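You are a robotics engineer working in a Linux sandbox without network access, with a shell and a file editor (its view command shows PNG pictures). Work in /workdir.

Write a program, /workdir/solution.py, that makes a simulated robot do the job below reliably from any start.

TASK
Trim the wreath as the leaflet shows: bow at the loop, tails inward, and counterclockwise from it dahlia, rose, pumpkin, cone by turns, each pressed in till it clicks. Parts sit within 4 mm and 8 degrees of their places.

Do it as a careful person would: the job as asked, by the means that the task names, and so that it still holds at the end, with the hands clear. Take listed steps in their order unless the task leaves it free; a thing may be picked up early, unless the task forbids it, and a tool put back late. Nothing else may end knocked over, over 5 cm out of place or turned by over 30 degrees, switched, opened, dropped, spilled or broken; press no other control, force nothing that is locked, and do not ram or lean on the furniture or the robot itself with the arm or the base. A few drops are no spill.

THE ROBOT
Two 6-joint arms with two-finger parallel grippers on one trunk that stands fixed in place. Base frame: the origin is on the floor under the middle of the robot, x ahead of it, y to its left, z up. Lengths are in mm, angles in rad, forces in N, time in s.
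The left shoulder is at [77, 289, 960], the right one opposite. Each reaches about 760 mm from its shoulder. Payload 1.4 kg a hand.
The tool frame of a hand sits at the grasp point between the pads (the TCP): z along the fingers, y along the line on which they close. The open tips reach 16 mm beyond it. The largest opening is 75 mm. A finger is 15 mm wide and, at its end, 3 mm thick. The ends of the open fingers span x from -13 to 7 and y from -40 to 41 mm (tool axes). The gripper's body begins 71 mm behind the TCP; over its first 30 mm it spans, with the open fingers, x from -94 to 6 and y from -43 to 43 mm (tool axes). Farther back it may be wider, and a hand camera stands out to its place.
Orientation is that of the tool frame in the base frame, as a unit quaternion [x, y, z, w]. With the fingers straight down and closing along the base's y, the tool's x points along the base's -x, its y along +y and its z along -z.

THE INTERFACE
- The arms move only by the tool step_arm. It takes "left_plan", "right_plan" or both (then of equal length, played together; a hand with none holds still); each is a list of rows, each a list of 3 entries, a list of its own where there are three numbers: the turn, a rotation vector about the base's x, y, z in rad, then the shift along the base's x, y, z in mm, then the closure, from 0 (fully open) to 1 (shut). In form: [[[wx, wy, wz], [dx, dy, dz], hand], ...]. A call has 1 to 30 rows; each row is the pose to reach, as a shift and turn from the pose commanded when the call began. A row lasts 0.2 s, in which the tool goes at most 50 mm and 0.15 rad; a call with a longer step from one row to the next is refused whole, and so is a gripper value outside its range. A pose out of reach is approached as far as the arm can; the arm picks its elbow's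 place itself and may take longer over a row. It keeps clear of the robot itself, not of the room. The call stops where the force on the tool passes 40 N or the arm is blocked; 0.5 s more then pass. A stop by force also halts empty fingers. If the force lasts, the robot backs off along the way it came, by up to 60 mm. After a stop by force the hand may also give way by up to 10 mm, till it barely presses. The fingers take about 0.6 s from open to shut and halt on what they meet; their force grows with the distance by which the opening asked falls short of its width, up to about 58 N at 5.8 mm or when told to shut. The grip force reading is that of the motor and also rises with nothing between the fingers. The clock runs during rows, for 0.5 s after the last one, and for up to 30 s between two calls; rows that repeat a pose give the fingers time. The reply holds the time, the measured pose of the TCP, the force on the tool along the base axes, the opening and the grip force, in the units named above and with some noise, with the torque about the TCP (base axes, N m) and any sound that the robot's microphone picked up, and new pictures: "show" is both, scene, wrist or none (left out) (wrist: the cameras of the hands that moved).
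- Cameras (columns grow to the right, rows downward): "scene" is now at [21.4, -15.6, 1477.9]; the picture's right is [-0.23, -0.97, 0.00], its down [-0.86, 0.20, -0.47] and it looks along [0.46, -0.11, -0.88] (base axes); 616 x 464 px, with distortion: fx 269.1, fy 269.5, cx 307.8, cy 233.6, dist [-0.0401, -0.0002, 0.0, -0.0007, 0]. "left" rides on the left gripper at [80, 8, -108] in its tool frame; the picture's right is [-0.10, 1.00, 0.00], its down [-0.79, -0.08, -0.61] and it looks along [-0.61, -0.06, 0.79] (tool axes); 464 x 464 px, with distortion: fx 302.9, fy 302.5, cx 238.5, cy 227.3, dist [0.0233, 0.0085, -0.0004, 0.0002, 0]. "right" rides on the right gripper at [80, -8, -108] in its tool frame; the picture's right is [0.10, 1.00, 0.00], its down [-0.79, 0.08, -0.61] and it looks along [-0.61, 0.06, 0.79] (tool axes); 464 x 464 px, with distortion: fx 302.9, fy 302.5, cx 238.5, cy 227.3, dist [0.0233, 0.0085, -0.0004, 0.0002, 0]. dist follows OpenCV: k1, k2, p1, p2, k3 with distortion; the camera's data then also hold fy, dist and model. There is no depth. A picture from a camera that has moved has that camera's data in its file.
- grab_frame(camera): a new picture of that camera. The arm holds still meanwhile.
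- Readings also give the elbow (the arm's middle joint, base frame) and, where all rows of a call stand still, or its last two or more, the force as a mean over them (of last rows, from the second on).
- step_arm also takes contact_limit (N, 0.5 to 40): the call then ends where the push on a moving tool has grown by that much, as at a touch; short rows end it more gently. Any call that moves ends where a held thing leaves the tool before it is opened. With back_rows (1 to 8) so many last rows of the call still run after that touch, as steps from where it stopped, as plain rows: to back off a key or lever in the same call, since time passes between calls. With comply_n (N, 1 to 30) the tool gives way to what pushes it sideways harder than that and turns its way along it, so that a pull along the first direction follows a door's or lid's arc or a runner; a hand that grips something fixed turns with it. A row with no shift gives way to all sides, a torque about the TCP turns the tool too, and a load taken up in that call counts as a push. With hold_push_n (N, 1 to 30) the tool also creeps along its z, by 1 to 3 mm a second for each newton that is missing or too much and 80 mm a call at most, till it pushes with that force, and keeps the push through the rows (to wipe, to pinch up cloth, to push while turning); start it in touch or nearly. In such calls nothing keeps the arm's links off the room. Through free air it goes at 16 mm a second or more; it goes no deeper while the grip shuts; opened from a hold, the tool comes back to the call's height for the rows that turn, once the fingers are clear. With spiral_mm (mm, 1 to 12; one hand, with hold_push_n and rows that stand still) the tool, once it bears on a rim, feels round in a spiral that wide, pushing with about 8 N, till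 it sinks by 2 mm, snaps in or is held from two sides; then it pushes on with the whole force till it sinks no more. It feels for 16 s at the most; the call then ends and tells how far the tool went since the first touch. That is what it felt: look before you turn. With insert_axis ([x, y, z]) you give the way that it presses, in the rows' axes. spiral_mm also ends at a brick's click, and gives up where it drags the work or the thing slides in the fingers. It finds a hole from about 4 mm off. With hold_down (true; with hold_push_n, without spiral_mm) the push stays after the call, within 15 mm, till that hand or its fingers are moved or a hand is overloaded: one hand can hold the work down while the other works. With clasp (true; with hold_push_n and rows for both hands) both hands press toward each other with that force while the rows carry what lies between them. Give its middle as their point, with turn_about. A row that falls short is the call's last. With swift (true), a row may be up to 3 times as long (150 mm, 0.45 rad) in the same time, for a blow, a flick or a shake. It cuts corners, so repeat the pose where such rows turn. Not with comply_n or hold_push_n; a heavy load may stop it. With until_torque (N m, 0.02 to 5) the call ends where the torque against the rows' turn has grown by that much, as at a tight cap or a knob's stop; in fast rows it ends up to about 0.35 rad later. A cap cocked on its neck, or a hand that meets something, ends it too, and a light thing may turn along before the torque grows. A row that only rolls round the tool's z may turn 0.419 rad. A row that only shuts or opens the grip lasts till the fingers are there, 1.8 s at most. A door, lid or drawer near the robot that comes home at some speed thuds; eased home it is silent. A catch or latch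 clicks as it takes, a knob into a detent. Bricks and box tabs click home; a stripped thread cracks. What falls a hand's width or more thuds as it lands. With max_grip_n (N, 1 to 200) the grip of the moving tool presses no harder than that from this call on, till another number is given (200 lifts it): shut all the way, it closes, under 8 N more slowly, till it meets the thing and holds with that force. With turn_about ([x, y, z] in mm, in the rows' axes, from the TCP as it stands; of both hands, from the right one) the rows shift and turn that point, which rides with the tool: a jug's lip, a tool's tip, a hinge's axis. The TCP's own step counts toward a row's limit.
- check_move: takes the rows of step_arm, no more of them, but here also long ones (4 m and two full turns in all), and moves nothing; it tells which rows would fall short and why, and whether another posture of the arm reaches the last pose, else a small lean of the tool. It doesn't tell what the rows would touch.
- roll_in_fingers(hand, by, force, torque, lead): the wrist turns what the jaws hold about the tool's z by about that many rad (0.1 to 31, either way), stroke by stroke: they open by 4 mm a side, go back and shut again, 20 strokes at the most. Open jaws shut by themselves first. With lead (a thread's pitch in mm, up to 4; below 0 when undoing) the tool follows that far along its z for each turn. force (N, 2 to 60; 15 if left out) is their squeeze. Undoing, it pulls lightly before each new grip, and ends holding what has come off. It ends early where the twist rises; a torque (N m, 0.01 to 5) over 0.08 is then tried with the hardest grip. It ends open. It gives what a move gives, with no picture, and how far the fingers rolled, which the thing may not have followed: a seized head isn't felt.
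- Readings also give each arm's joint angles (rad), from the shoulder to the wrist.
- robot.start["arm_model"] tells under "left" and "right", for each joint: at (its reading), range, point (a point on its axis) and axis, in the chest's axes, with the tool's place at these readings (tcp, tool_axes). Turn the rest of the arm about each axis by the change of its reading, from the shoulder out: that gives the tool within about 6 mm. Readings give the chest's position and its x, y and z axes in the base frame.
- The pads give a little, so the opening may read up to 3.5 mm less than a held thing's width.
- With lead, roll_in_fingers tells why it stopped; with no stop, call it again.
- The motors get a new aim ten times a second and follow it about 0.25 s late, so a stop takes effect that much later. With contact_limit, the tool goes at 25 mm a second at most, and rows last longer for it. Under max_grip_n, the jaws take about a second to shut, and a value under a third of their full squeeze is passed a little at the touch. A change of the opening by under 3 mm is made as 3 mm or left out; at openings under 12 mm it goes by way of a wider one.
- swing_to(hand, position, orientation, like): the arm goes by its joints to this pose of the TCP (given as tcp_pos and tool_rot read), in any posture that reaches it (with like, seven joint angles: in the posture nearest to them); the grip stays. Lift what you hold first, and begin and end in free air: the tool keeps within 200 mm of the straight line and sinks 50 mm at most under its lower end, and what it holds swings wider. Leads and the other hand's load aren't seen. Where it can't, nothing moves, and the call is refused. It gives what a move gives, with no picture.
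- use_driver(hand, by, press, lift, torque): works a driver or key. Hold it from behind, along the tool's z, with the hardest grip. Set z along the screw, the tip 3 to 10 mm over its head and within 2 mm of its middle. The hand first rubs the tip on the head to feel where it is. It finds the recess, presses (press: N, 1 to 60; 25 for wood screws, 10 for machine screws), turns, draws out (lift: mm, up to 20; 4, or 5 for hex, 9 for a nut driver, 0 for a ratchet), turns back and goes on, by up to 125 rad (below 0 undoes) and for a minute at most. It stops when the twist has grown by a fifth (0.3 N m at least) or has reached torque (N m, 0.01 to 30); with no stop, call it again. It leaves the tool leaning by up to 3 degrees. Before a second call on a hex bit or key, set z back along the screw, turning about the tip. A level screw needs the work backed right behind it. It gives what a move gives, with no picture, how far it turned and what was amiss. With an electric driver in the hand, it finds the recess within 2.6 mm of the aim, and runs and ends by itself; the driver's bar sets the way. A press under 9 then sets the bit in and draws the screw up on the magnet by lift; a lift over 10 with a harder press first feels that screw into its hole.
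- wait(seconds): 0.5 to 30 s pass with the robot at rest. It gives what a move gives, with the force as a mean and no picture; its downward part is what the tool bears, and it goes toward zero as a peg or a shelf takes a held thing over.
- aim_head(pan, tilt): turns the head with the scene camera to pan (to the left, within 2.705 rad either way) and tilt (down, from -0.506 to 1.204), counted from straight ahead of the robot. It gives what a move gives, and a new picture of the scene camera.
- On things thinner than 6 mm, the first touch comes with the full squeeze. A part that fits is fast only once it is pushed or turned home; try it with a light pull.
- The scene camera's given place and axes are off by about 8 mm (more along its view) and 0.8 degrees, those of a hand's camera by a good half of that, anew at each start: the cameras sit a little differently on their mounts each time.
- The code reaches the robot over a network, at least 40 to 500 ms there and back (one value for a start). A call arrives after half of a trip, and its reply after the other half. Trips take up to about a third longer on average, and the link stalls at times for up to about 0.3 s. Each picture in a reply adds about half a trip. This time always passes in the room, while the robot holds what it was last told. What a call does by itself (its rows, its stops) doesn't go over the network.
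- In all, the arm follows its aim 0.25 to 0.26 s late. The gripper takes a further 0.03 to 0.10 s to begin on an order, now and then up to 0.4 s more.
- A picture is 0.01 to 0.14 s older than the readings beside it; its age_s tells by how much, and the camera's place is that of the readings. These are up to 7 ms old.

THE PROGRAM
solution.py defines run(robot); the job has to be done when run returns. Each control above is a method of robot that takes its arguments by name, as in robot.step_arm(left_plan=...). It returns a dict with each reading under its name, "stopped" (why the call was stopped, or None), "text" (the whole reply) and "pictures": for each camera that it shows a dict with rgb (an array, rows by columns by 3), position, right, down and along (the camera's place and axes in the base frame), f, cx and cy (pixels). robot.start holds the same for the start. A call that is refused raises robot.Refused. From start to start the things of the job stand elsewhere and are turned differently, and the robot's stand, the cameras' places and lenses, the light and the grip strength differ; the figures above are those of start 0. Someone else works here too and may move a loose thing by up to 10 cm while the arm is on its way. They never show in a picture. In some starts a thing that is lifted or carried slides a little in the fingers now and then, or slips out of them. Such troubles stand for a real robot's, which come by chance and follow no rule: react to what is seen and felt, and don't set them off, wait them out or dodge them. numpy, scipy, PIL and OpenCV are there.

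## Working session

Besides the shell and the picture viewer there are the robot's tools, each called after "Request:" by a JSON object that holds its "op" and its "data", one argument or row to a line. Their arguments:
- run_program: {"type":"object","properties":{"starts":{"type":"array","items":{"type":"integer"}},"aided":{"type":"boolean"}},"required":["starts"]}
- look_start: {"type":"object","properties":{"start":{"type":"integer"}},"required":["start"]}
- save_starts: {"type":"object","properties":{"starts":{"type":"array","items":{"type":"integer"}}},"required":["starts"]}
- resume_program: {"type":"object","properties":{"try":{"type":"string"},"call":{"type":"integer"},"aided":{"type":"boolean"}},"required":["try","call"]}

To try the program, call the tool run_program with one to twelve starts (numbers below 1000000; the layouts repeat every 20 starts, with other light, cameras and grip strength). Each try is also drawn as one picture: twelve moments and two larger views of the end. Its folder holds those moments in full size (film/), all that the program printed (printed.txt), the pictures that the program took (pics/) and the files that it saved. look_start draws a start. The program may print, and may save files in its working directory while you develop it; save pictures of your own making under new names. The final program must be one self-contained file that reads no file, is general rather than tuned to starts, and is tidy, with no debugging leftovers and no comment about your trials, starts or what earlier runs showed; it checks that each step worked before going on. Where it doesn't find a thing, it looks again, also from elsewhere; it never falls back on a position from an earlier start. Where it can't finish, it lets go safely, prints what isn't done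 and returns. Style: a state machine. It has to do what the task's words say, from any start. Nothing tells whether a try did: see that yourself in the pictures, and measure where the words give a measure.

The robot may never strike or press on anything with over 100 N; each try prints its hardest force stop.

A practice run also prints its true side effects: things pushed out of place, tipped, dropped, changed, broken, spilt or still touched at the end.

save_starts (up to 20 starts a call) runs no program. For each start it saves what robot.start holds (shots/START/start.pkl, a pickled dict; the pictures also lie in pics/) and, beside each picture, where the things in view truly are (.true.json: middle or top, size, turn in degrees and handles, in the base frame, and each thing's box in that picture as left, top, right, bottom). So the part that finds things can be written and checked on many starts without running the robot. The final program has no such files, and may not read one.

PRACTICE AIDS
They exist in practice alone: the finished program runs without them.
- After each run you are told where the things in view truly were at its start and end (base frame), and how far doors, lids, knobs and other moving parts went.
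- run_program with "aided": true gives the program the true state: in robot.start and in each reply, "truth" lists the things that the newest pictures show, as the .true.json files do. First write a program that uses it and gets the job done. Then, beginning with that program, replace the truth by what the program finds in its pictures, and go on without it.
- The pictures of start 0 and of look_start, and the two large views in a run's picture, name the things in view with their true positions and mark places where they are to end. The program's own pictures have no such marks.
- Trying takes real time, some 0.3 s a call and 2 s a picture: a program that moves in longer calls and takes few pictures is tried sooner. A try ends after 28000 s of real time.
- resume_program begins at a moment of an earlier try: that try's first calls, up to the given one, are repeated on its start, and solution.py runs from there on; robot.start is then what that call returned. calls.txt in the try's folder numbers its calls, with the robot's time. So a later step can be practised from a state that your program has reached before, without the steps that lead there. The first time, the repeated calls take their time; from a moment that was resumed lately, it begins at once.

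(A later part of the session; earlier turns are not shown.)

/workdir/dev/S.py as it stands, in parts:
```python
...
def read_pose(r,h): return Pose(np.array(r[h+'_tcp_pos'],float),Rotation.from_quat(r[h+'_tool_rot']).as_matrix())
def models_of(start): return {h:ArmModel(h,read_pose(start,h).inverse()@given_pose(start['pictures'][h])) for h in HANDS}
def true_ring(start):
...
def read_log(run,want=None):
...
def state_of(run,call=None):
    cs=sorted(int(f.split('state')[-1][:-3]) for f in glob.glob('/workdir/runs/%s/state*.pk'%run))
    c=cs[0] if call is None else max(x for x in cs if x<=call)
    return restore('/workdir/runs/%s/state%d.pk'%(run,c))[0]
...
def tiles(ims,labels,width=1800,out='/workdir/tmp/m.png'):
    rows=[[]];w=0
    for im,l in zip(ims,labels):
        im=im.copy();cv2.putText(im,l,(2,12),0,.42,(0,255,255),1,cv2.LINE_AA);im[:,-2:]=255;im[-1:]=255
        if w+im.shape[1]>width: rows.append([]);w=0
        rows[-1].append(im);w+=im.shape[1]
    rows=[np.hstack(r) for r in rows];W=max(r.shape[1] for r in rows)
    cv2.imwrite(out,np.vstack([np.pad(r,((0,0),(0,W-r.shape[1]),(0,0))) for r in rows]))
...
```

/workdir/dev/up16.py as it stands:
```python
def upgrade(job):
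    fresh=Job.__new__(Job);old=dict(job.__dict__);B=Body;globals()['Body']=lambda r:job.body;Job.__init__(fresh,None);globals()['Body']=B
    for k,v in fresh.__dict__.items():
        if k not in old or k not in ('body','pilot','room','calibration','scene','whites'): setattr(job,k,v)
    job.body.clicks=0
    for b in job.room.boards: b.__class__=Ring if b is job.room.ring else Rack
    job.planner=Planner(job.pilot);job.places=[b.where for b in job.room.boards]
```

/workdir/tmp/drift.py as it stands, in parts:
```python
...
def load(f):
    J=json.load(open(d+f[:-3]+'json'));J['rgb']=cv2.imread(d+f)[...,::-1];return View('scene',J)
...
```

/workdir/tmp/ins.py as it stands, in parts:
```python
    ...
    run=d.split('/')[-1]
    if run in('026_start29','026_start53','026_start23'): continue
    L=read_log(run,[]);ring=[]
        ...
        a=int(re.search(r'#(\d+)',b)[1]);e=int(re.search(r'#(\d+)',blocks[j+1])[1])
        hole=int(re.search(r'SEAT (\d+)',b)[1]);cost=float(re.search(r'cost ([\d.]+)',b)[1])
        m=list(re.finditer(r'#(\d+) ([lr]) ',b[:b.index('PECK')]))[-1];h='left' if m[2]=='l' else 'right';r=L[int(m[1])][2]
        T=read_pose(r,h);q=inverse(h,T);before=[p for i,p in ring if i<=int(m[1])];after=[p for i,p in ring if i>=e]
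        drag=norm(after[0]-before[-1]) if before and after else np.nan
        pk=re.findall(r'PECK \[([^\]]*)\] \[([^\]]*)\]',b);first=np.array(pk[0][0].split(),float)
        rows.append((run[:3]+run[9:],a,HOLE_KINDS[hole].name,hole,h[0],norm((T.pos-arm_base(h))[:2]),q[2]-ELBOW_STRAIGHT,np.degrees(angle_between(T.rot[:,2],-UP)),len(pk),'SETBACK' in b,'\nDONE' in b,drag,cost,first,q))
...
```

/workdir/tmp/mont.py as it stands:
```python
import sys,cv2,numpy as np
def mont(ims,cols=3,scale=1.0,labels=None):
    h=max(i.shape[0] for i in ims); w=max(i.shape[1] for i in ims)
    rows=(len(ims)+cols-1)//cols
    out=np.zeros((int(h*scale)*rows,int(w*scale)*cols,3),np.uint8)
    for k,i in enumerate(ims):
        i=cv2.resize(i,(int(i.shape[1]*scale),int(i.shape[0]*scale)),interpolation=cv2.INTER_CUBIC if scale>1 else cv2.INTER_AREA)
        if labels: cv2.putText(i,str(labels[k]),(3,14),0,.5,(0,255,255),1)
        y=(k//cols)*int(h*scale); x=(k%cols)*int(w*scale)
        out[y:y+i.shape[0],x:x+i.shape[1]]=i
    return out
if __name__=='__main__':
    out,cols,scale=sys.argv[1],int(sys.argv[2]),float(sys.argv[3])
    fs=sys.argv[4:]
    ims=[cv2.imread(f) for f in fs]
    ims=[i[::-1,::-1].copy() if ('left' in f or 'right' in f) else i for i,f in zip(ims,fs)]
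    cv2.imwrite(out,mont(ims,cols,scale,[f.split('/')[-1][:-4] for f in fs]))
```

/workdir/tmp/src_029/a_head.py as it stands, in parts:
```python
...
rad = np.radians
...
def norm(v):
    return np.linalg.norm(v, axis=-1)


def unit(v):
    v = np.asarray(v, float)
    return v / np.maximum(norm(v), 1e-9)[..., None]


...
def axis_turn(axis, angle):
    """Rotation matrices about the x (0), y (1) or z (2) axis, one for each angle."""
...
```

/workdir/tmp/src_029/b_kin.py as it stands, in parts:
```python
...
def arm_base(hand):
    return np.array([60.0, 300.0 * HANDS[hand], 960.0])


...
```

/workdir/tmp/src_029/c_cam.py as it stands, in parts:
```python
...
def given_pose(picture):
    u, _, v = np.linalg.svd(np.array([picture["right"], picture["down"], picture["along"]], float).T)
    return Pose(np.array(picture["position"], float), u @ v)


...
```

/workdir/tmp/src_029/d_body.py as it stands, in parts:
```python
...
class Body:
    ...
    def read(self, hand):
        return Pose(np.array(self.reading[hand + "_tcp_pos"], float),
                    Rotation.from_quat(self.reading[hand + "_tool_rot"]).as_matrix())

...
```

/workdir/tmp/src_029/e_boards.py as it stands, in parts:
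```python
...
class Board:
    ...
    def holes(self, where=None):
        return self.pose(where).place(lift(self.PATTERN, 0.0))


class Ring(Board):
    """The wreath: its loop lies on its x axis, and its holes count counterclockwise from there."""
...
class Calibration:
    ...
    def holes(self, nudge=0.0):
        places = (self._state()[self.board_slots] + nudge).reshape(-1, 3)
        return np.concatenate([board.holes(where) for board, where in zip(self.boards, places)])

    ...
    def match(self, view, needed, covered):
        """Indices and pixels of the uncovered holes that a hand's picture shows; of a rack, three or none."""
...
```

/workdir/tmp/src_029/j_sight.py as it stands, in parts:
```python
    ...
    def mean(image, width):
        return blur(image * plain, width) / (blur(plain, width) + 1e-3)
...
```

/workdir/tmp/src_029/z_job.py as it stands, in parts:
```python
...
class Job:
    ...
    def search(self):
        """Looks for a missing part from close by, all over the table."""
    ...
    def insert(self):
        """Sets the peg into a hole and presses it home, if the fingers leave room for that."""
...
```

View /workdir/tmp/m2.png

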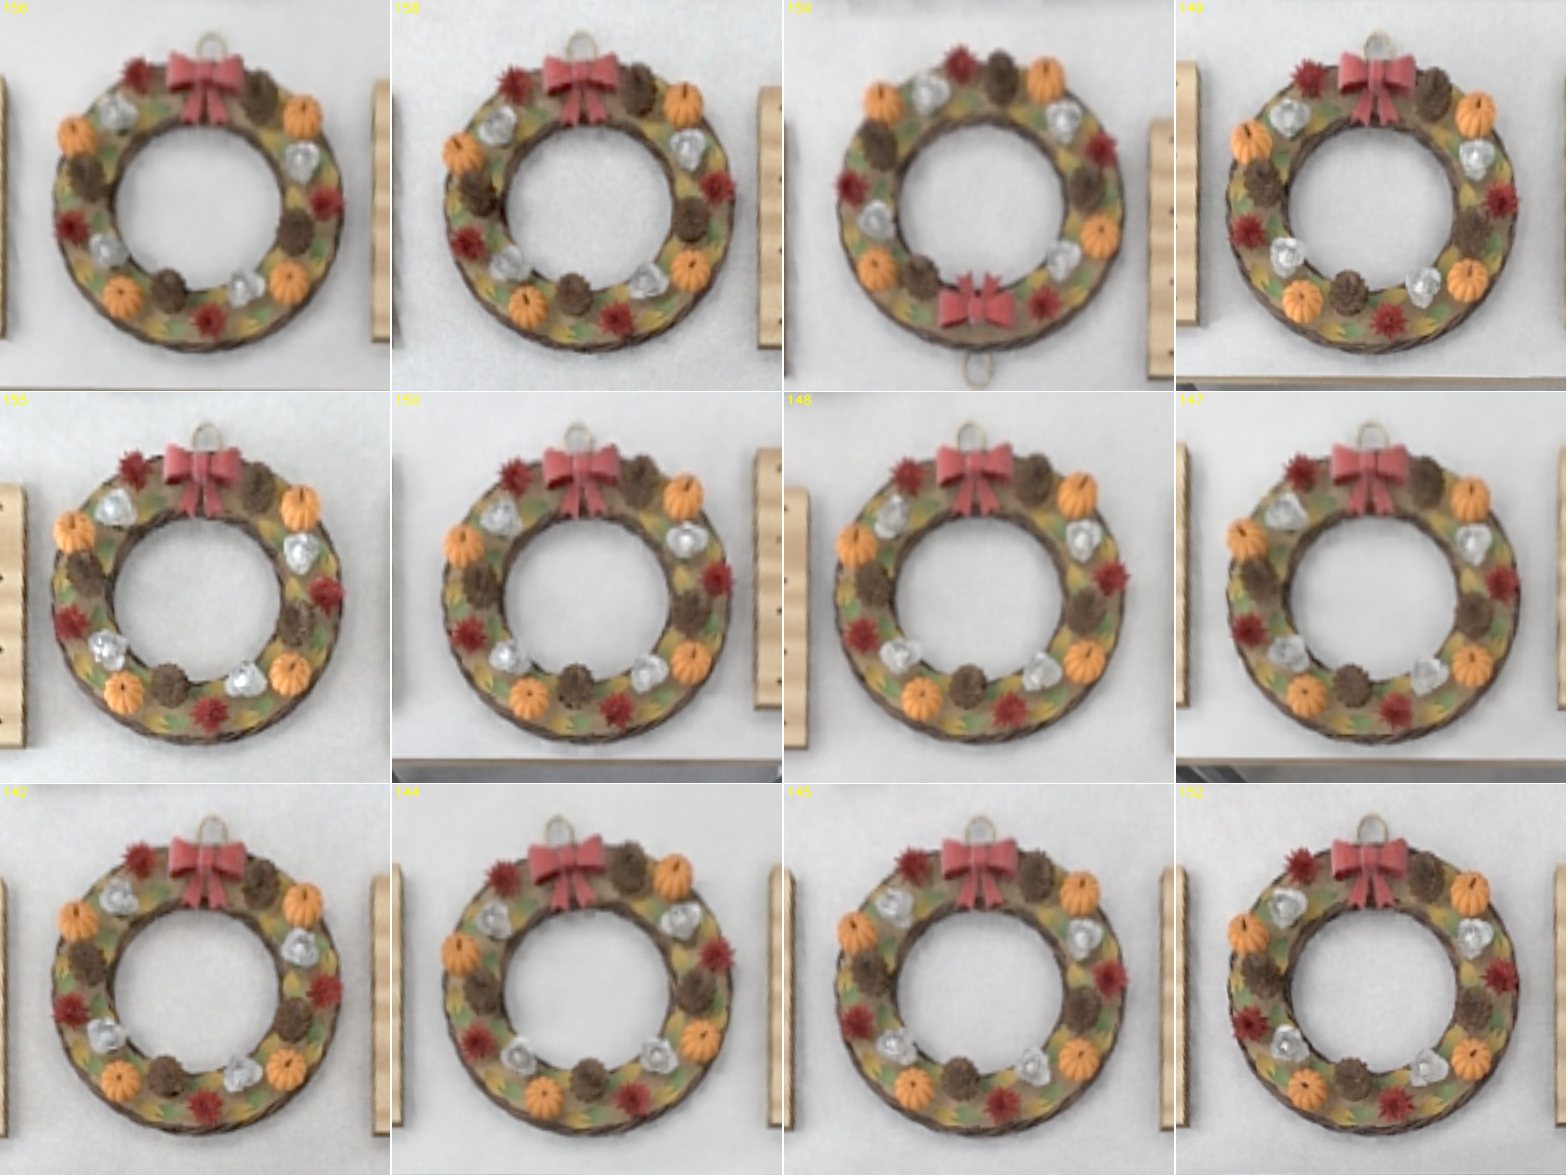

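```bash
cd /workdir && python3 - <<'E'
import sys;sys.path.insert(0,'/workdir/dev')
from S import *
from scipy.optimize import least_squares
line=[l for l in open('tmp/end029.txt') if l.startswith('144')][0]
n,a,b,parts=line.strip().split('|');b=np.array(b.split(),float);yaw=rad(b[2]+90)
ring=Ring(np.r_[b[:2]-21*np.array([np.cos(yaw),np.sin(yaw)]),yaw]);P=[(p.split()[0],np.array(p.split()[1:],float)) for p in parts.split(';')]
hs=[norm(ring.holes()[:,:2]-x[:2]).argmin() for k,x in P]
ring.where=least_squares(lambda w:np.concatenate([ring.holes(w)[h,:2]-x[:2] for (k,x),h in zip(P,hs) if k in 'pc']),ring.where).x
# a rose standing in a rack at -90 deg is told at (+3,+1) from the rack's hole
for (x,y,t) in [(365,45,-90),(513,73,-86),(365,-105,-68),(509,-131,1)]:
    h=norm(ring.holes()[:,:2]-[x,y]).argmin();d=np.array([x,y])-ring.holes()[h,:2]
    own=axis_turn(2,rad(t+90))[:2,:2]@[3,1];print(h,d.round(1),'shape offset',own.round(1),'peg off %.1f'%norm(d-own))
E
for s in "027_start109 1218" "026_start50 1258" "026_start50 1390" "027_start116 736" "025_start33 1256"; do set -- $s; echo "## $s"; awk "/^== insert #$2 /{f=1;print;next} /^== /{if(f)exit} f" runs/$1/dev.txt | grep -v "^   #" | cut -c1-150; done
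```

```text
6 [2.9 1.5] shape offset [3. 1.] peg off 0.5
2 [2.7 1.4] shape offset [2.9 1.2] peg off 0.2
10 [2.4 2.4] shape offset [2.4 2.1] peg off 0.3
14 [-2.1  3.4] shape offset [-1.1  3. ] peg off 1.1
## 027_start109 1218
== insert #1218 t 2132.00 cpu 157 mb 214 18:26:10
SEAT 16 cost 0.42 z [ 5.2 -6.7 -5.3]
  holes [16] True moved [0.2 0.6 0. ] slid 0.22 stems 46.34 41.88
PECK [-0.7  0.6  2.8] [ 1.  -1.3 -0.4] surface 0.00 [-1.2  1.1  5.5]
  partly [-0.8  0.9 -1.7] [-0.2 -0.2  1.5]
PECK [-0.4  0.9  0.5] [-2.1  3.3 -6.8] surface -0.35 [ 1.4 -2.2  2.4]
  lowered [-1.1  2.2 -6.4] of 14.00
PECK [-0.3  2.7 -4.6] [ -0.6   4.  -10.4] surface -3.58 [ 0.4 -0.8  2.1]
  lowered [  0.2   3.  -10.5] of 14.00
  partly [-2.6  0.9 -9.4] [ 1.3 -0.7  0. ]
  partly [ -3.5   1.6 -12.1] [ 2.1 -1.2  0.4]
PECK [-1.2  0.4 -5.3] [ -3.9   1.8 -12.7] surface -6.81 [ 1.6 -1.2  3.3]
  lowered [-3.3 -0.8 -9. ] of 14.00
  partly [  3.3   0.6 -12.1] [-0.2  0.2  2.5]
  partly [  3.8   0.6 -12.9] [-0.9  0.1  5.4]
PECK [ 1.4  0.1 -6.5] [  3.8  -0.2 -13.5] surface -8.62 [-0.3  0.5  6. ]
  partly [ -0.2  -3.  -12.7] [ 0.8 -0.5  1.7]
  partly [ -1.7  -3.5 -13.9] [ 2.  -0.7  4.1]
PECK [ 1.3 -3.1 -3.4] [ -2.1  -2.9 -14.5] surface -10.42 [ 0.8 -0.5  6.4]
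PECK [ -1.4  -0.5 -10.1] [ -2.1   0.8 -13.1] surface -11.54 [ 0.8 -1.2  2.9]
PECK [ -0.7   2.3 -11.5] [ -1.8   1.7 -13.1] surface -12.66 [-2.8  2.1  5.1]
PECK [  0.7   3.5 -11.3] [  0.2   3.7 -12.9] surface -12.86 [-2.7  1.1  6.3]
PECK [  0.8   1.6 -11.3] [  0.9  -0.4 -12.9] surface -12.90 [-1.6  1.1  3.8]
SETBACK the cone didn't find its hole 
## 026_start50 1258
== insert #1258 t 2335.80 cpu 121 mb 216 14:21:27
SEAT 16 cost 0.32 z [ 4.3 -6.9 -5.8]
  holes [16 28 30] True moved [-0.5  3.1  0. ] slid 1.09 stems 34.52 34.92
PECK [-1.3  0.5  2.5] [-0.8 -0.7 -1. ] surface 0.00 [-1.2 -0.1  3.7]
PECK [0.1 0.4 2.6] [ 0.8 -0.5 -0.9] surface -1.05 [-0.2 -0.8  4.5]
PECK [1.1 1.6 1.2] [ 1.4  1.3 -0.7] surface -0.95 [-0.7 -0.8  4.9]
PECK [ 0.2 -1.9  2.7] [ 1.3 -3.8 -1.4] surface -0.86 [0.1 1.3 3.8]
PECK [-2.   2.1  0.7] [-2.6  2.2 -0.7] surface -0.95 [ 0.  -1.   4.1]
PECK [2.7 1.4 1.7] [ 4.1 -1.1 -1.4] surface -0.86 [-0.3  1.1  4.2]
PECK [-2.1 -1.1  0.8] [-3.5 -0.5 -1.7] surface -0.95 [ 0.1 -0.4  3.3]
PECK [-0.8  2.   1.2] [-1.   0.6 -1.6] surface -1.05 [-0.2  0.2  4.3]
PECK [1.3 0.  3.2] [ 1.6 -0.9 -2.3] surface -1.23 [-1.5  1.6  4.7]
PECK [-1.5 -1.6  0.3] [-2.4 -1.8 -1.8] surface -1.41 [-0.3  0.3  6.4]
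SETBACK the cone didn't find its hole 
## 026_start50 1390
== insert #1390 t 2579.90 cpu 127 mb 216 14:26:26
SEAT 16 cost 0.30 z [ 4.  -7.  -5.9]
  holes [16 28 32] True moved [0.2 0.1 0. ] slid 0.91 stems 36.67 36.00
PECK [0.2 0.5 2.6] [ 2.7 -1.8 -1.2] surface 0.00 [-0.3  0.5  4.2]
PECK [-3.9  0.   0.7] [-4.3  0.2 -1.1] surface -1.15 [-0.5  0.8  3.6]
PECK [-1.5  0.2  0.5] [-0.7 -1.1 -1.2] surface -1.15 [-1.5  0.5  4. ]
PECK [1.3 1.7 2.9] [ 2.8  0.3 -1.5] surface -1.15 [-0.8  0.2  4.6]
PECK [-1.6  3.8  0.7] [-1.6  4.1 -1. ] surface -1.18 [-0.3 -0.5  2.5]
PECK [-0.9  1.7  0.9] [-0.2  0.2 -1.2] surface -1.15 [0.3 0.8 3.6]
PECK [-0.8 -1.3  0.8] [ 1.  -2.4 -0.8] surface -1.18 [ 0.6 -0.6  5.8]
PECK [1.3 4.3 0.7] [ 0.5  3.6 -1.6] surface -1.15 [-3.6  2.   4.1]
PECK [-2.3 -0.4  0.9] [-2.4 -1.1 -1. ] surface -1.18 [-0.8  0.7  4.3]
PECK [2.3 1.4 0.7] [ 2.7  0.7 -1.2] surface -1.15 [ 0.1 -0.5  3.8]
SETBACK the cone didn't find its hole 
## 027_start116 736
== insert #736 t 1343.80 cpu 102 mb 213 18:12:05
SEAT 7 cost 1.75 z [ 2.8  0.4 -9.6]
  holes [ 7 12] True moved [-6.5 -2.2  0. ] slid 0.00 stems 0.00 0.00
PECK [-0.5  0.9  3.3] [-0.2  0.9 -0.8] surface 0.00 [-1.1  0.   6.3]
PECK [-0.8 -0.7  0.2] [-0.8 -0.7 -1. ] surface -0.80 [-0.3 -0.2  4.8]
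PECK [ 0.5 -0.7  1.3] [ 0.3 -0.5 -0.8] surface -0.90 [-2.5 -1.1  6.8]
PECK [0.5 1.4 1.4] [ 0.5  1.2 -0.7] surface -0.80 [-1.7 -1.1  7.3]
PECK [ 1.2 -1.   2.1] [ 2.7 -0.6 -1.2] surface -0.80 [-0.7 -0.5  6.7]
PECK [-3.6 -1.1  1.1] [-2.7 -2.4 -0.8] surface -0.80 [-0.8  0.   6.5]
PECK [-2.5  2.1  0.4] [-1.8  1.5 -0.9] surface -0.80 [-0.8 -0.2  7. ]
PECK [-2.2 -3.1  0.2] [-2.8 -3.1 -0.7] surface -0.80 [-0.3 -0.7  6.2]
PECK [-0.2 -1.7  1.4] [ 0.8 -1.7 -1.2] surface -0.80 [-0.7  0.   4.5]
PECK [1.3 0.9 1.7] [ 0.8  0.5 -0.9] surface -0.80 [-0.2  1.   4.6]
SETBACK the pumpkin didn't find its hole 
## 025_start33 1256
== insert #1256 t 2113.70 cpu 117 mb 214 12:44:25
SEAT 4 cost 0.12 z [ 2.4  0.3 -9.7]
  holes [ 4 21 24 23] True moved [-0.5  1.4  0. ] slid 0.06 stems 1.11 0.00
PECK [-0.7  0.1  2.7] [-1.3 -0.  -1.6] surface 0.00 [0.3 1.5 3.3]
PECK [ 0.8 -0.2 -0.1] [ 0.1 -0.3 -1.5] surface -1.56 [-0.1 -0.2  3.3]
PECK [0.3 1.9 1.1] [ 0.1  2.4 -1.5] surface -1.54 [ 0.6 -0.4  6.6]
PECK [-0.7 -1.8 -0.4] [-0.8 -1.8 -1.7] surface -1.53 [-1.  -0.1  3.9]
PECK [0.9 0.8 0.7] [ 0.1  0.5 -1.6] surface -1.54 [-0.3 -0.8  5. ]
PECK [ 0.5 -1.9  1.6] [ 1.6 -1.9 -1.9] surface -1.56 [-0.6  0.2  4.8]
PECK [-2.5  1.7 -0.1] [-2.7  1.7 -1.5] surface -1.59 [ 0.1 -0.1  6.2]
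PECK [3.5 0.6 0.8] [ 2.8  0.9 -1.8] surface -1.56 [0.3 0.3 4.4]
PECK [-2.6 -0.4  1.5] [-1.6 -1.2 -1.6] surface -1.59 [-0.5 -0.4  4.8]
PECK [-0.3  2.7  2.3] [ 0.5  2.2 -2. ] surface -1.56 [-0.9  0.   7.6]
SETBACK the cone didn't find its hole 
```

```bash
cd /workdir && python3 - <<'E'
import glob,re,numpy as np
first=[];n=0
for f in sorted(glob.glob('runs/02[567]_*/dev.txt')):
    if any(x in f for x in('026_start29','026_start53')): continue
    for b in re.split(r'^== ',open(f).read(),flags=re.M):
        if not b.startswith('insert') or 'PECK' not in b: continue
        n+=1;L=[l for l in b.split('\n') if re.match(r'PECK|  lowered|DONE|SET|SEAT',l)]
        z=lambda l,i:float(re.findall(r'\[([^\]]*)\]',l)[i].split()[2])
        odd=any(a.startswith('  low') and c.startswith('PECK') for a,c in zip(L,L[1:]))
        miss=[z(a,1) for a,c in zip(L,L[1:]) if a.startswith('PECK') and c.startswith('PECK')]
        first+=miss
        if odd or (miss and min(miss)<-3.5):
            print(f.split('/')[1],b.split()[1],L[0][:8],' '.join(('%.1f(%.1fN)'%(z(l,1),z(l,2)) if l[0]=='P' else 'low%.1f/%s'%(z(l,0),l.split()[-1][:4]) if l[0]==' ' else l.split()[0]) for l in L[1:]))
print(n,len(first),np.percentile(first,[0,2,5,10,25,50,75,90,98,100]).round(1))
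E
python3 - <<'E'
import re
L=[l.split() for l in open('/workdir/runs/029_start156/calls.txt')]
print(len(L));print([ (l[0]) for l in L if 'grab' in l[3]][-75:])
E
ls runs/029_start156/pics | grep scene.png | sort -n | tr '\n' ' '
```

```text
025_start16 #978 SEAT 15  -5.7(7.3N) low-3.2/14.0 -17.0(4.7N) low-15.8/14.0 DONE
025_start16 #1180 SEAT 16  -5.4(7.3N) low-3.1/14.0 -16.0(3.6N) low-14.6/14.0 DONE
025_start16 #1500 SEAT 0 c -6.8(4.7N) low-3.1/14.0 -6.9(5.1N) -17.3(1.9N) low-16.0/14.0 SET
025_start33 #328 SEAT 1 c -3.7(5.9N) -11.2(-0.5N) low-12.5/14.0 DONE
026_start21 #709 SEAT 15  -3.8(7.1N) -10.2(0.9N) low-11.3/14.0 DONE
027_start109 #1218 SEAT 16  -0.4(5.5N) -6.8(2.4N) low-6.4/14.0 -10.4(2.1N) low-10.5/14.0 -12.7(3.3N) low-9.0/14.0 -13.5(6.0N) -14.5(6.4N) -13.1(2.9N) -13.1(5.1N) -12.9(6.3N) -12.9(3.8N) SETBACK
027_start116 #305 SEAT 1 c -5.0(5.8N) low-1.0/14.0 -4.4(5.4N) -4.4(4.4N) -4.8(4.0N) -4.9(6.0N) -5.3(5.9N) -5.4(4.8N) -4.8(4.0N) -5.0(5.4N) -5.4(5.7N) SETBACK
027_start116 #385 SEAT 1 c -5.5(6.6N) low-1.9/14.0 -5.3(5.3N) -15.7(2.1N) low-13.9/14.0 SET
027_start116 #1112 SEAT 15  -6.2(6.5N) low-3.7/14.0 -5.7(5.6N) -6.0(7.8N) -6.0(7.6N) -5.5(6.8N) -6.0(6.1N) -5.7(7.0N) -6.2(7.4N) -6.0(8.0N) -17.4(4.2N) low-16.3/14.0 DONE
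027_start116 #1359 SEAT 16  -5.5(5.7N) low-2.4/14.0 -16.1(3.9N) low-14.4/14.0 DONE
588 252 [-14.5  -6.9  -5.6  -3.4  -1.9  -1.3  -0.8  -0.3   0.4   2.3]
2285
['1430', '1435', '1441', '1449', '1515', '1519', '1524', '1530', '1536', '1542', '1555', '1560', '1567', '1600', '1604', '1609', '1615', '1629', '1634', '1659', '1664', '1688', '1693', '1701', '1718', '1722', '1728', '1734', '1748', '1753', '1776', '1781', '1805', '1810', '1817', '1835', '1839', '1844', '1851', '1865', '1870', '1875', '1900', '1905', '1929', '1933', '1939', '1998', '2002', '2007', '2012', '2019', '2076', '2080', '2085', '2090', '2113', '2118', '2131', '2135', '2141', '2147', '2162', '2167', '2171', '2194', '2199', '2223', '2228', '2234', '2257', '2261', '2266', '2271', '2285']
000_scene.png 006_scene.png 107_scene.png 176_scene.png 238_scene.png 299_scene.png 358_scene.png 416_scene.png 483_scene.png 544_scene.png 597_scene.png 670_scene.png 786_scene.png 904_scene.png 950_scene.png 986_scene.png 1056_scene.png 1170_scene.png 1261_scene.png 1402_scene.png 1488_scene.png 1578_scene.png 1663_scene.png 1782_scene.png 1900_scene.png 2064_scene.png 2142_scene.png 2197_scene.png 2352_scene.png 
```

```bash
cd /workdir && cat > tmp/ray.py <<'E'
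import sys,re;sys.path.insert(0,'/workdir/dev')
from S import *
rows=[]
for d in sorted(glob.glob('/workdir/runs/02[567]_*')):
    run=d.split('/')[-1]
    if run in('026_start29','026_start53','026_start23'): continue
    L=read_log(run,[]);blocks=re.split(r'^== ',open(d+'/dev.txt').read(),flags=re.M)
    for b in blocks:
        if not b.startswith('insert') or 'PECK' not in b: continue
        pk=[(np.array(x.split(),float),np.array(y.split(),float)) for x,y in re.findall(r'PECK \[([^\]]*)\] \[([^\]]*)\]',b)]
        low=re.findall(r'lowered \[([^\]]*)\]',b)
        g=list(re.finditer(r"#(\d+) grab_frame \{'camera': '(\w+)'",b))[0];r=L[int(g[1])][2];h=g[2];cam=np.array(r['pictures'][h]['position'])
        m=list(re.finditer(r'#(\d+) ([lr]) ',b[:b.index('PECK')]))[-1];job=state_of(run,int(b.split()[1][1:]));hole=int(re.search(r'SEAT (\d+)',b)[1]);place=job.room.ring.holes()[hole]
        ray=place-cam;slope=ray[:2]/-ray[2];ok='SETBACK' not in b and bool(low)
        surf=np.median([p[1][2] for p in (pk[:-1] if ok else pk)]) if len(pk)>1 else np.nan
        out=unit((place-arm_base(h))[:2])
        rows.append((run,b.split()[1],hole,h,ok,len(pk),surf,slope,pk[-1][0][:2],pk[-1][1],np.array(low[-1].split(),float) if low else None,norm((place-arm_base(h))[:2]),out,pk))
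pickle.dump(rows,open('/workdir/tmp/ray.pk','wb'))
E
python3 tmp/ray.py && python3 - <<'E'
import pickle,numpy as np
R=pickle.load(open('/workdir/tmp/ray.pk','rb'));N=np.linalg.norm
S=[r for r in R if r[4] and r[5]>1];print(len(R),len(S))
for r in sorted(R,key=lambda r:np.nan_to_num(r[6]))[:26]:
    u=r[7]/N(r[7]);v=np.array([-u[1],u[0]]);print(r[0],r[1],r[2],r[3][0],'ok' if r[4] else '--',r[5],'surf %.1f slope %.2f reach %.0f'%(r[6],N(r[7]),r[11]),'along %.1f %.1f across %.1f %.1f'%(r[8]@u,r[9][:2]@u,r[8]@v,r[9][:2]@v) if r[4] else '')
x=np.array([-(r[6]+1.3)*N(r[7]) for r in S]);y=np.array([(r[9][:2]+r[8])/2@r[7]/N(r[7]) for r in S]);print(np.polyfit(x,y,1),np.corrcoef(x,y)[0,1],x.std(),y.std())
A=[r for r in R if r[4]];z=np.array([r[10][2] for r in A]);print('slope pct',np.percentile([N(r[7]) for r in R],[5,50,95]))
for lo,hi in ((0,400),(400,500),(500,580),(580,630),(630,800)):
    T=[r for r in R if lo<=r[11]<hi];K=[r for r in T if r[4]];a=np.array([[(r[9][:2])@r[12],np.cross(np.r_[r[12],0],np.r_[r[9][:2],0])[2]*(1 if r[3]=='left' else -1)] for r in K]);s=np.array([r[6] for r in T])
    print(lo,hi,len(T),'out/side mean',a.mean(0).round(2),'sd',a.std(0).round(2),'surf %.1f sd %.1f'%(np.nanmean(s),np.nanstd(s)))
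E
```

```text
Traceback (most recent call last):
  File "/workdir/tmp/ray.py", line 12, in <module>
    g=list(re.finditer(r"#(\d+) grab_frame \{'camera': '(\w+)'",b))[0];r=L[int(g[1])][2];h=g[2];cam=np.array(r['pictures'][h]['position'])
                                                                                                             ~~~~~~~~~~~~~^^^
KeyError: 'right'
```

```bash
cd /workdir && grep -n "def read_log" -A12 dev/S.py; sed -i "s/cam=np.array(r\['pictures'\]\[h\]\['position'\])/cam=read_pose(r,h).place(CAMERA)/" tmp/ray.py && python3 tmp/ray.py && cat > tmp/ray2.py <<'E'
import pickle,numpy as np
R=pickle.load(open('/workdir/tmp/ray.pk','rb'));N=np.linalg.norm
S=[r for r in R if r[4] and r[5]>1];print(len(R),len(S))
for r in sorted(R,key=lambda r:np.nan_to_num(r[6]))[:26]:
    u=r[7]/N(r[7]);v=np.array([-u[1],u[0]]);print(r[0],r[1],r[2],r[3][0],'ok' if r[4] else '--',r[5],'surf %.1f slope %.2f reach %.0f'%(r[6],N(r[7]),r[11]),'along %.1f %.1f across %.1f %.1f'%(r[8]@u,r[9][:2]@u,r[8]@v,r[9][:2]@v) if r[4] else '')
x=np.array([-(r[6]+1.3)*N(r[7]) for r in S]);y=np.array([(r[9][:2]+r[8])/2@r[7]/N(r[7]) for r in S]);print(np.polyfit(x,y,1),np.corrcoef(x,y)[0,1],x.std(),y.std())
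A=[r for r in R if r[4]];z=np.array([r[10][2] for r in A]);print('slope pct',np.percentile([N(r[7]) for r in R],[5,50,95]))
for lo,hi in ((0,400),(400,500),(500,580),(580,630),(630,800)):
    T=[r for r in R if lo<=r[11]<hi];K=[r for r in T if r[4]];a=np.array([[(r[9][:2])@r[12],np.cross(np.r_[r[12],0],np.r_[r[9][:2],0])[2]*(1 if r[3]=='left' else -1)] for r in K]);s=np.array([r[6] for r in T])
    print(lo,hi,len(T),'out/side mean',a.mean(0).round(2),'sd',a.std(0).round(2),'surf %.1f sd %.1f'%(np.nanmean(s),np.nanstd(s)))
E
python3 tmp/ray2.py
```

```text
15:def read_log(run,want=None):
16-    "list of (name,args,reply); pictures decoded for the calls in want (all if None). Index = call number less the resume offset"
17-    L=[];f=open('/workdir/runs/%s/log.pk'%run,'rb')
18-    while True:
19-        try: n,k,r=pickle.load(f)
20-        except Exception: return L
21-        if want is None or len(L) in want:
22-            for p in r['pictures'].values(): p['rgb']=cv2.imdecode(p['rgb'],1)
23-        else: r['pictures']={}
24-        L.append((n,k,r))
25-def offset_of(run):
26-    import re;m=re.search(r"^RESUME=\('[^']*', (\d+)",open('/workdir/runs/%s/solution.py'%run).read(),re.M);return int(m.group(1)) if m else 0
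27-def state_of(run,call=None):Traceback (most recent call last):
  File "/workdir/tmp/ray.py", line 12, in <module>
    g=list(re.finditer(r"#(\d+) grab_frame \{'camera': '(\w+)'",b))[0];r=L[int(g[1])][2];h=g[2];cam=read_pose(r,h).place(CAMERA)
                                                                                                    ~~~~~~~~~^^^^^
  File "/workdir/dev/S.py", line 10, in read_pose
    def read_pose(r,h): return Pose(np.array(r[h+'_tcp_pos'],float),Rotation.from_quat(r[h+'_tool_rot']).as_matrix())
                                             ~^^^^^^^^^^^^^^
KeyError: 'right_tcp_pos'
python3.13: can't open file '/workdir/tmp/ray2.py': [Errno 2] No such file or directory
```

```bash
cd /workdir && sed -i "s/r=L\[int(g\[1\])\]\[2\]/r=next(L[i][2] for i in range(int(g[1]),0,-1) if 'left_tcp_pos' in L[i][2])/" tmp/ray.py && cat > tmp/ray2.py <<'E'
import pickle,numpy as np
R=pickle.load(open('/workdir/tmp/ray.pk','rb'));N=np.linalg.norm
S=[r for r in R if r[4] and r[5]>1];print(len(R),len(S))
for r in sorted(R,key=lambda r:np.nan_to_num(r[6]))[:26]:
    u=r[7]/N(r[7]);v=np.array([-u[1],u[0]]);print(r[0],r[1],r[2],r[3][0],'ok' if r[4] else '--',r[5],'surf %.1f slope %.2f reach %.0f'%(r[6],N(r[7]),r[11]),'along %.1f %.1f across %.1f %.1f'%(r[8]@u,r[9][:2]@u,r[8]@v,r[9][:2]@v) if r[4] else '')
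x=np.array([-(r[6]+1.3)*N(r[7]) for r in S]);y=np.array([(r[9][:2]+r[8])/2@r[7]/N(r[7]) for r in S]);print(np.polyfit(x,y,1),np.corrcoef(x,y)[0,1],x.std(),y.std())
A=[r for r in R if r[4]];z=np.array([r[10][2] for r in A]);print('slope pct',np.percentile([N(r[7]) for r in R],[5,50,95]))
for lo,hi in ((0,400),(400,500),(500,580),(580,630),(630,800)):
    T=[r for r in R if lo<=r[11]<hi];K=[r for r in T if r[4]];a=np.array([[(r[9][:2])@r[12],np.cross(np.r_[r[12],0],np.r_[r[9][:2],0])[2]*(1 if r[3]=='left' else -1)] for r in K]);s=np.array([r[6] for r in T])
    print(lo,hi,len(T),'out/side mean',a.mean(0).round(2),'sd',a.std(0).round(2),'surf %.1f sd %.1f'%(np.nanmean(s),np.nanstd(s)))
E
python3 tmp/ray.py && python3 tmp/ray2.py
```

```text
572 90
027_start109 #1218 16 l -- 10 surf -12.9 slope 1.52 reach 652 
025_start16 #1500 0 r ok 3 surf -6.8 slope 1.93 reach 675 along 1.0 -1.3 across -0.4 -0.6
027_start116 #1112 15 r ok 10 surf -6.0 slope 0.76 reach 605 along -4.5 -6.9 across -1.7 -3.0
025_start16 #978 15 r ok 2 surf -5.7 slope 0.76 reach 598 along -4.6 -7.2 across -0.2 -1.1
027_start116 #1359 16 r ok 2 surf -5.5 slope 0.83 reach 625 along -1.7 -4.0 across 1.3 2.1
025_start16 #1180 16 r ok 2 surf -5.4 slope 0.79 reach 623 along -3.2 -7.1 across 0.8 0.6
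027_start116 #385 1 r ok 3 surf -5.4 slope 1.43 reach 735 along -3.8 -4.4 across -1.7 -1.9
027_start116 #305 1 r -- 10 surf -5.0 slope 1.36 reach 730 
026_start21 #709 15 r ok 2 surf -3.8 slope 0.59 reach 525 along -1.0 -4.7 across -0.2 -2.8
025_start33 #328 1 l ok 2 surf -3.7 slope 1.04 reach 618 along 0.5 -0.6 across 0.2 -0.2
027_start115 #724 15 r ok 2 surf -3.4 slope 0.68 reach 549 along 0.1 -2.5 across -0.1 -0.0
025_start12 #869 7 r ok 2 surf -3.1 slope 0.16 reach 501 along -1.2 -0.8 across -0.3 1.5
027_start113 #916 3 l ok 3 surf -2.4 slope 0.83 reach 528 along 0.3 -0.7 across -0.7 -1.8
025_start18 #121 13 r -- 10 surf -2.1 slope 0.30 reach 478 
025_start33 #1334 4 l -- 10 surf -2.1 slope 0.56 reach 472 
026_start50 #428 2 l ok 2 surf -2.1 slope 1.07 reach 543 along 0.0 -0.5 across 0.0 -1.3
027_start116 #1217 7 r ok 2 surf -2.1 slope 0.99 reach 560 along -0.3 -2.0 across -0.9 -0.1
025_start33 #1763 0 r ok 4 surf -2.0 slope 1.47 reach 621 along 0.0 0.1 across 0.3 0.6
026_start28 #432 2 l ok 2 surf -2.0 slope 1.14 reach 551 along -0.1 -0.6 across -0.9 -1.9
026_start28 #929 7 l ok 2 surf -2.0 slope 0.61 reach 415 along -0.1 -0.8 across 0.0 0.3
026_start50 #246 1 r ok 2 surf -2.0 slope 1.10 reach 642 along -0.1 -1.7 across -0.2 0.2
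026_start38 #854 7 r ok 2 surf -1.9 slope 1.11 reach 519 along -2.6 -5.9 across 0.6 -0.6
026_start54 #618 11 r ok 4 surf -1.9 slope 0.57 reach 358 along -1.0 -0.8 across 0.5 1.2
027_start109 #610 11 r ok 2 surf -1.9 slope 0.77 reach 380 along -0.3 -1.0 across 0.2 -1.6
025_start12 #305 5 l ok 2 surf -1.8 slope 0.34 reach 315 along 0.6 0.3 across -0.3 -1.0
025_start18 #198 13 r -- 10 surf -1.8 slope 0.29 reach 479 
[-0.25612095 -1.10823668] -0.25315611957431483 1.54451411708645 1.562602655029472
slope pct [0.37546681 0.72034972 1.42799912]
0 400 132 out/side mean [-1.24  0.15] sd [0.98 1.05] surf -1.0 sd 0.7
400 500 214 out/side mean [-1.46 -0.04] sd [1.16 0.93] surf -1.1 sd 0.6
500 580 119 out/side mean [-1.88 -0.29] sd [1.7  0.84] surf -1.5 sd 0.9
580 630 62 out/side mean [-1.63 -0.34] sd [1.64 1.08] surf -3.3 sd 2.4
630 800 45 out/side mean [-1.85 -0.15] sd [1.8  1.01] surf -3.3 sd 3.3
```

```bash
cd /workdir && ls runs/029_start156/pics | grep png | sort -n | awk -F_ '$1>1570' | tr '\n' ' '; python3 - <<'E'
import sys,json;sys.path.insert(0,'/workdir/dev')
from S import *
d='/workdir/runs/029_start156/pics/';fs=sorted((f for f in os.listdir(d) if f.endswith('png') and 1578<int(f.split('_')[0])<2200 and 'scene' not in f),key=lambda f:int(f.split('_')[0]))
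print(len(fs));tiles([cv2.resize(cv2.imread(d+f)[::-1,::-1],(220,220),interpolation=cv2.INTER_AREA) for f in fs],[f[:-4] for f in fs],1760)
E
```

```text
1578_scene.png 1582_left.png 1587_left.png 1593_left.png 1599_left.png 1605_left.png 1618_left.png 1623_right.png 1630_left.png 1663_scene.png 1667_left.png 1672_left.png 1678_left.png 1692_left.png 1697_right.png 1722_right.png 1727_left.png 1752_left.png 1757_right.png 1765_left.png 1782_scene.png 1786_left.png 1792_left.png 1798_left.png 1812_left.png 1817_right.png 1840_right.png 1845_left.png 1869_left.png 1875_right.png 1882_left.png 1900_scene.png 1904_right.png 1909_right.png 1916_right.png 1930_right.png 1935_left.png 1940_left.png 1965_left.png 1970_right.png 1994_right.png 1999_left.png 2005_right.png 2064_scene.png 2068_right.png 2073_left.png 2078_left.png 2085_right.png 2142_scene.png 2146_right.png 2151_left.png 2156_left.png 2179_left.png 2184_right.png 2197_scene.png 2201_left.png 2207_left.png 2213_left.png 2228_left.png 2233_right.png 2237_right.png 2260_right.png 2265_left.png 2289_left.png 2294_right.png 2300_left.png 2324_left.png 2328_left.png 2333_left.png 2338_left.png 2352_scene.png 48
```

View /workdir/tmp/m.png

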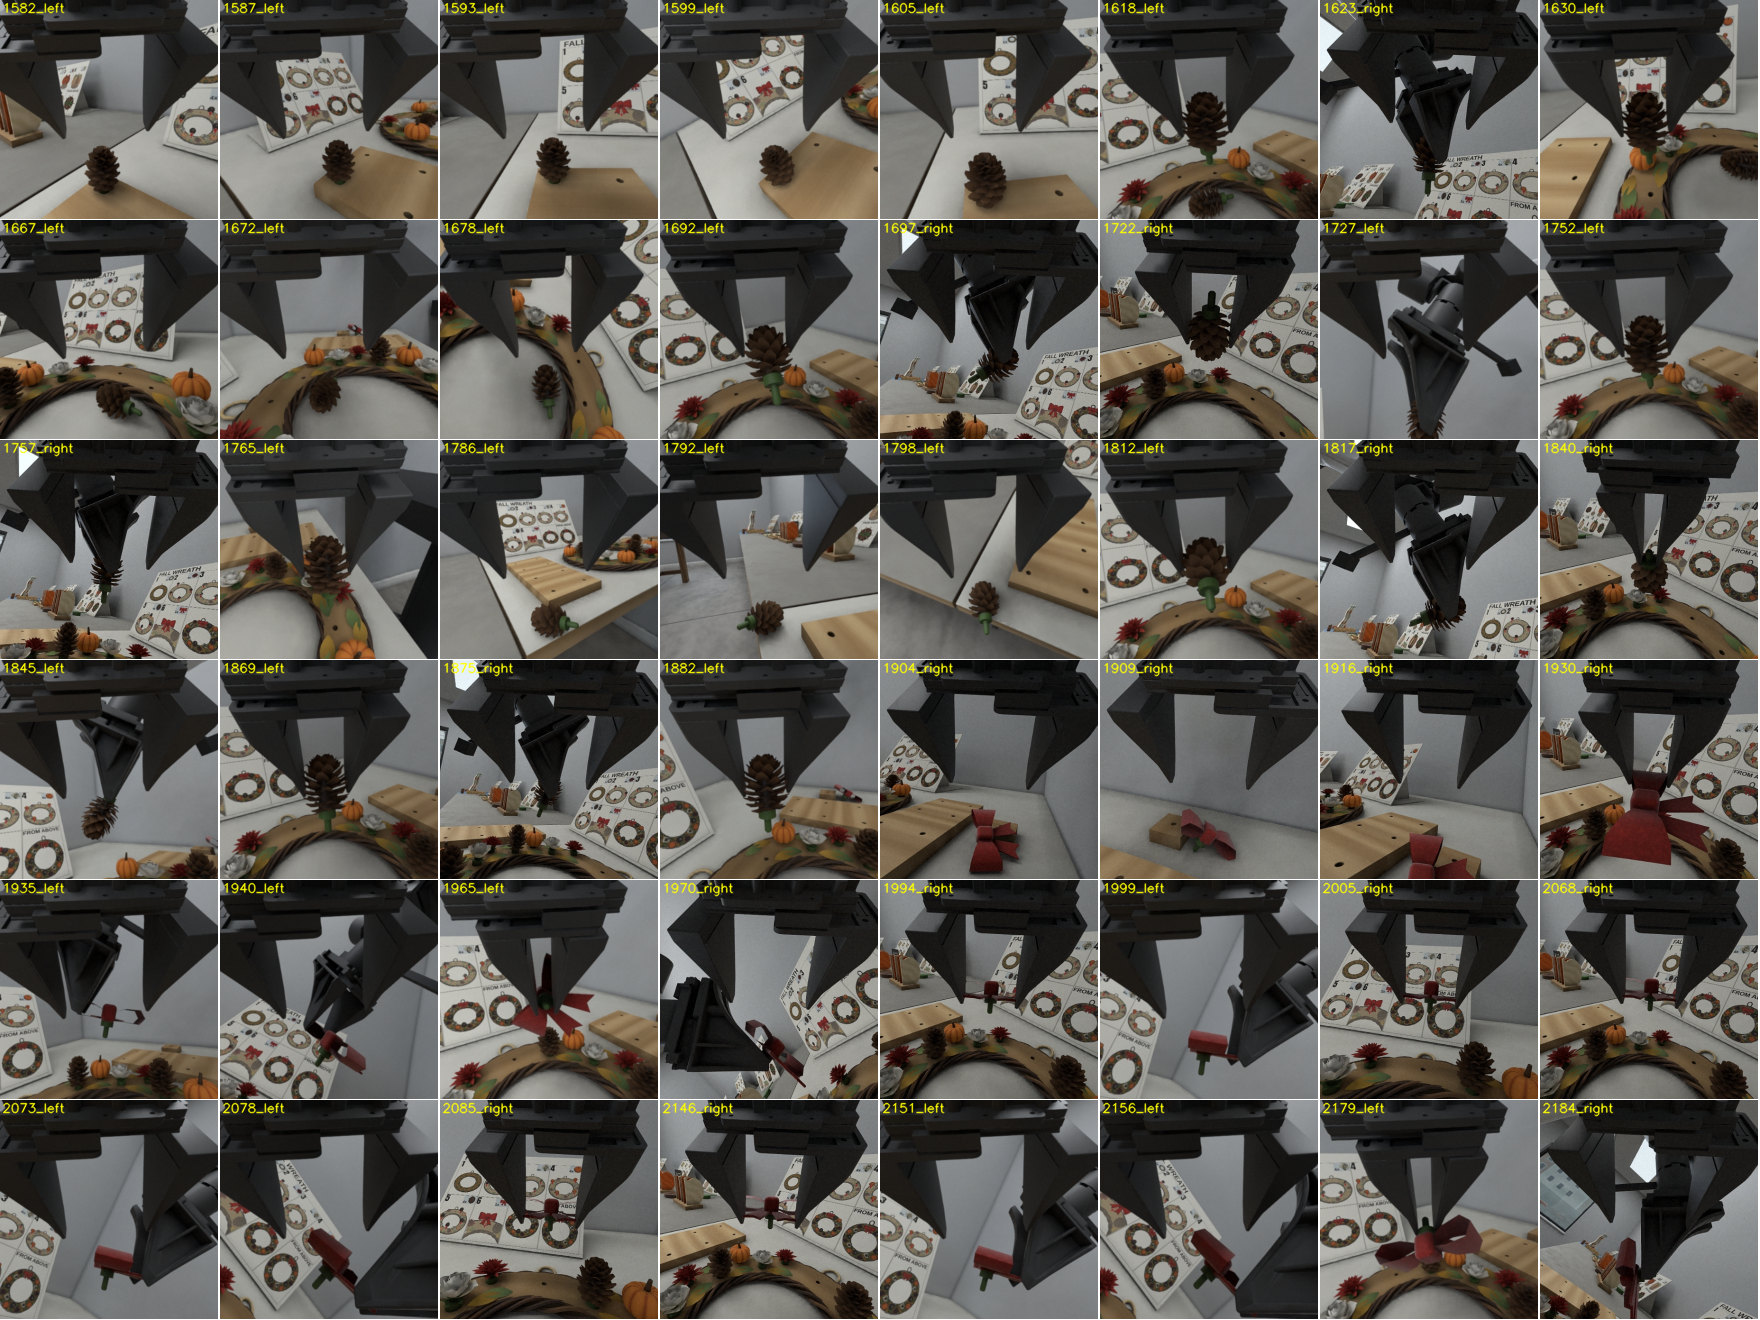

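```bash
cd /workdir && python3 - <<'E'
import sys,json;sys.path.insert(0,'/workdir/dev')
from S import *
d='/workdir/runs/029_start156/pics/';fs=sorted((f for f in os.listdir(d) if f.endswith('png') and 1056<=int(f.split('_')[0])<=1578),key=lambda f:int(f.split('_')[0]))
def im(f):
    a=cv2.imread(d+f);a=a[40:330,130:420] if 'scene' in f else a[::-1,::-1]
    return cv2.resize((255*(a/255.)**.7).astype(np.uint8),(250,250),interpolation=cv2.INTER_AREA)
print(len(fs));tiles([im(f) for f in fs],[f[:-4] for f in fs],2000)
E
grep -n "def hole_view" -A28 src/*.py | cut -d- -f3- 
```

```text
34
src/k_eyes.py:112:def hole_view(planner, hand, tool, hole):
    """Joint angles near a tool's pose over a hole, from which its camera sees the hole past what it holds."""
    pilot, model = planner.pilot, planner.body.models[hand]
    back, rise, nod = grid_of(np.arange(-40.0, 81.0, 20.0), np.arange(0.0, 41.0, 20.0), rad(np.arange(-40, 41, 10)))
    rot = tool.rot @ axis_turn(1, nod)
    ahead = unit(np.cross(tool.rot[:, 1], UP))
    tools = lifted(Pose(tool.pos - np.outer(back, ahead), rot), planner.body.width(hand), pilot.loads[hand])
    tools = tools.shifted(np.outer(rise, UP))
    q, cameras = model.joints(tools), tools @ model.mount()
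    local = cameras.local(hole[None])[:, 0]
    lines = hole + unit(cameras.pos - hole)[:, None] * np.arange(20.0, 140.0, 6.0)[:, None]
    gaps = np.minimum(sphere_gaps(lines, np.zeros(lines.shape[1]), *pilot.spheres(hand, q)),
                      parts_distance(planner.placed(), lines).min(1))
    costs = norm(q - model.joints(tool)) + 2 * (1 - unit(cameras.pos - hole)[:, 2]) + 3 * np.clip(1 - gaps / 14, 0, 1)
    costs += 20 * np.maximum(np.abs(local[:, :2]).max(1) / np.maximum(local[:, 2], 1) - 0.55, 0)
    return q[np.where((joint_room(q) > 0) & (pilot.air(hand, q) > 2), costs, np.inf).argmin()]
```

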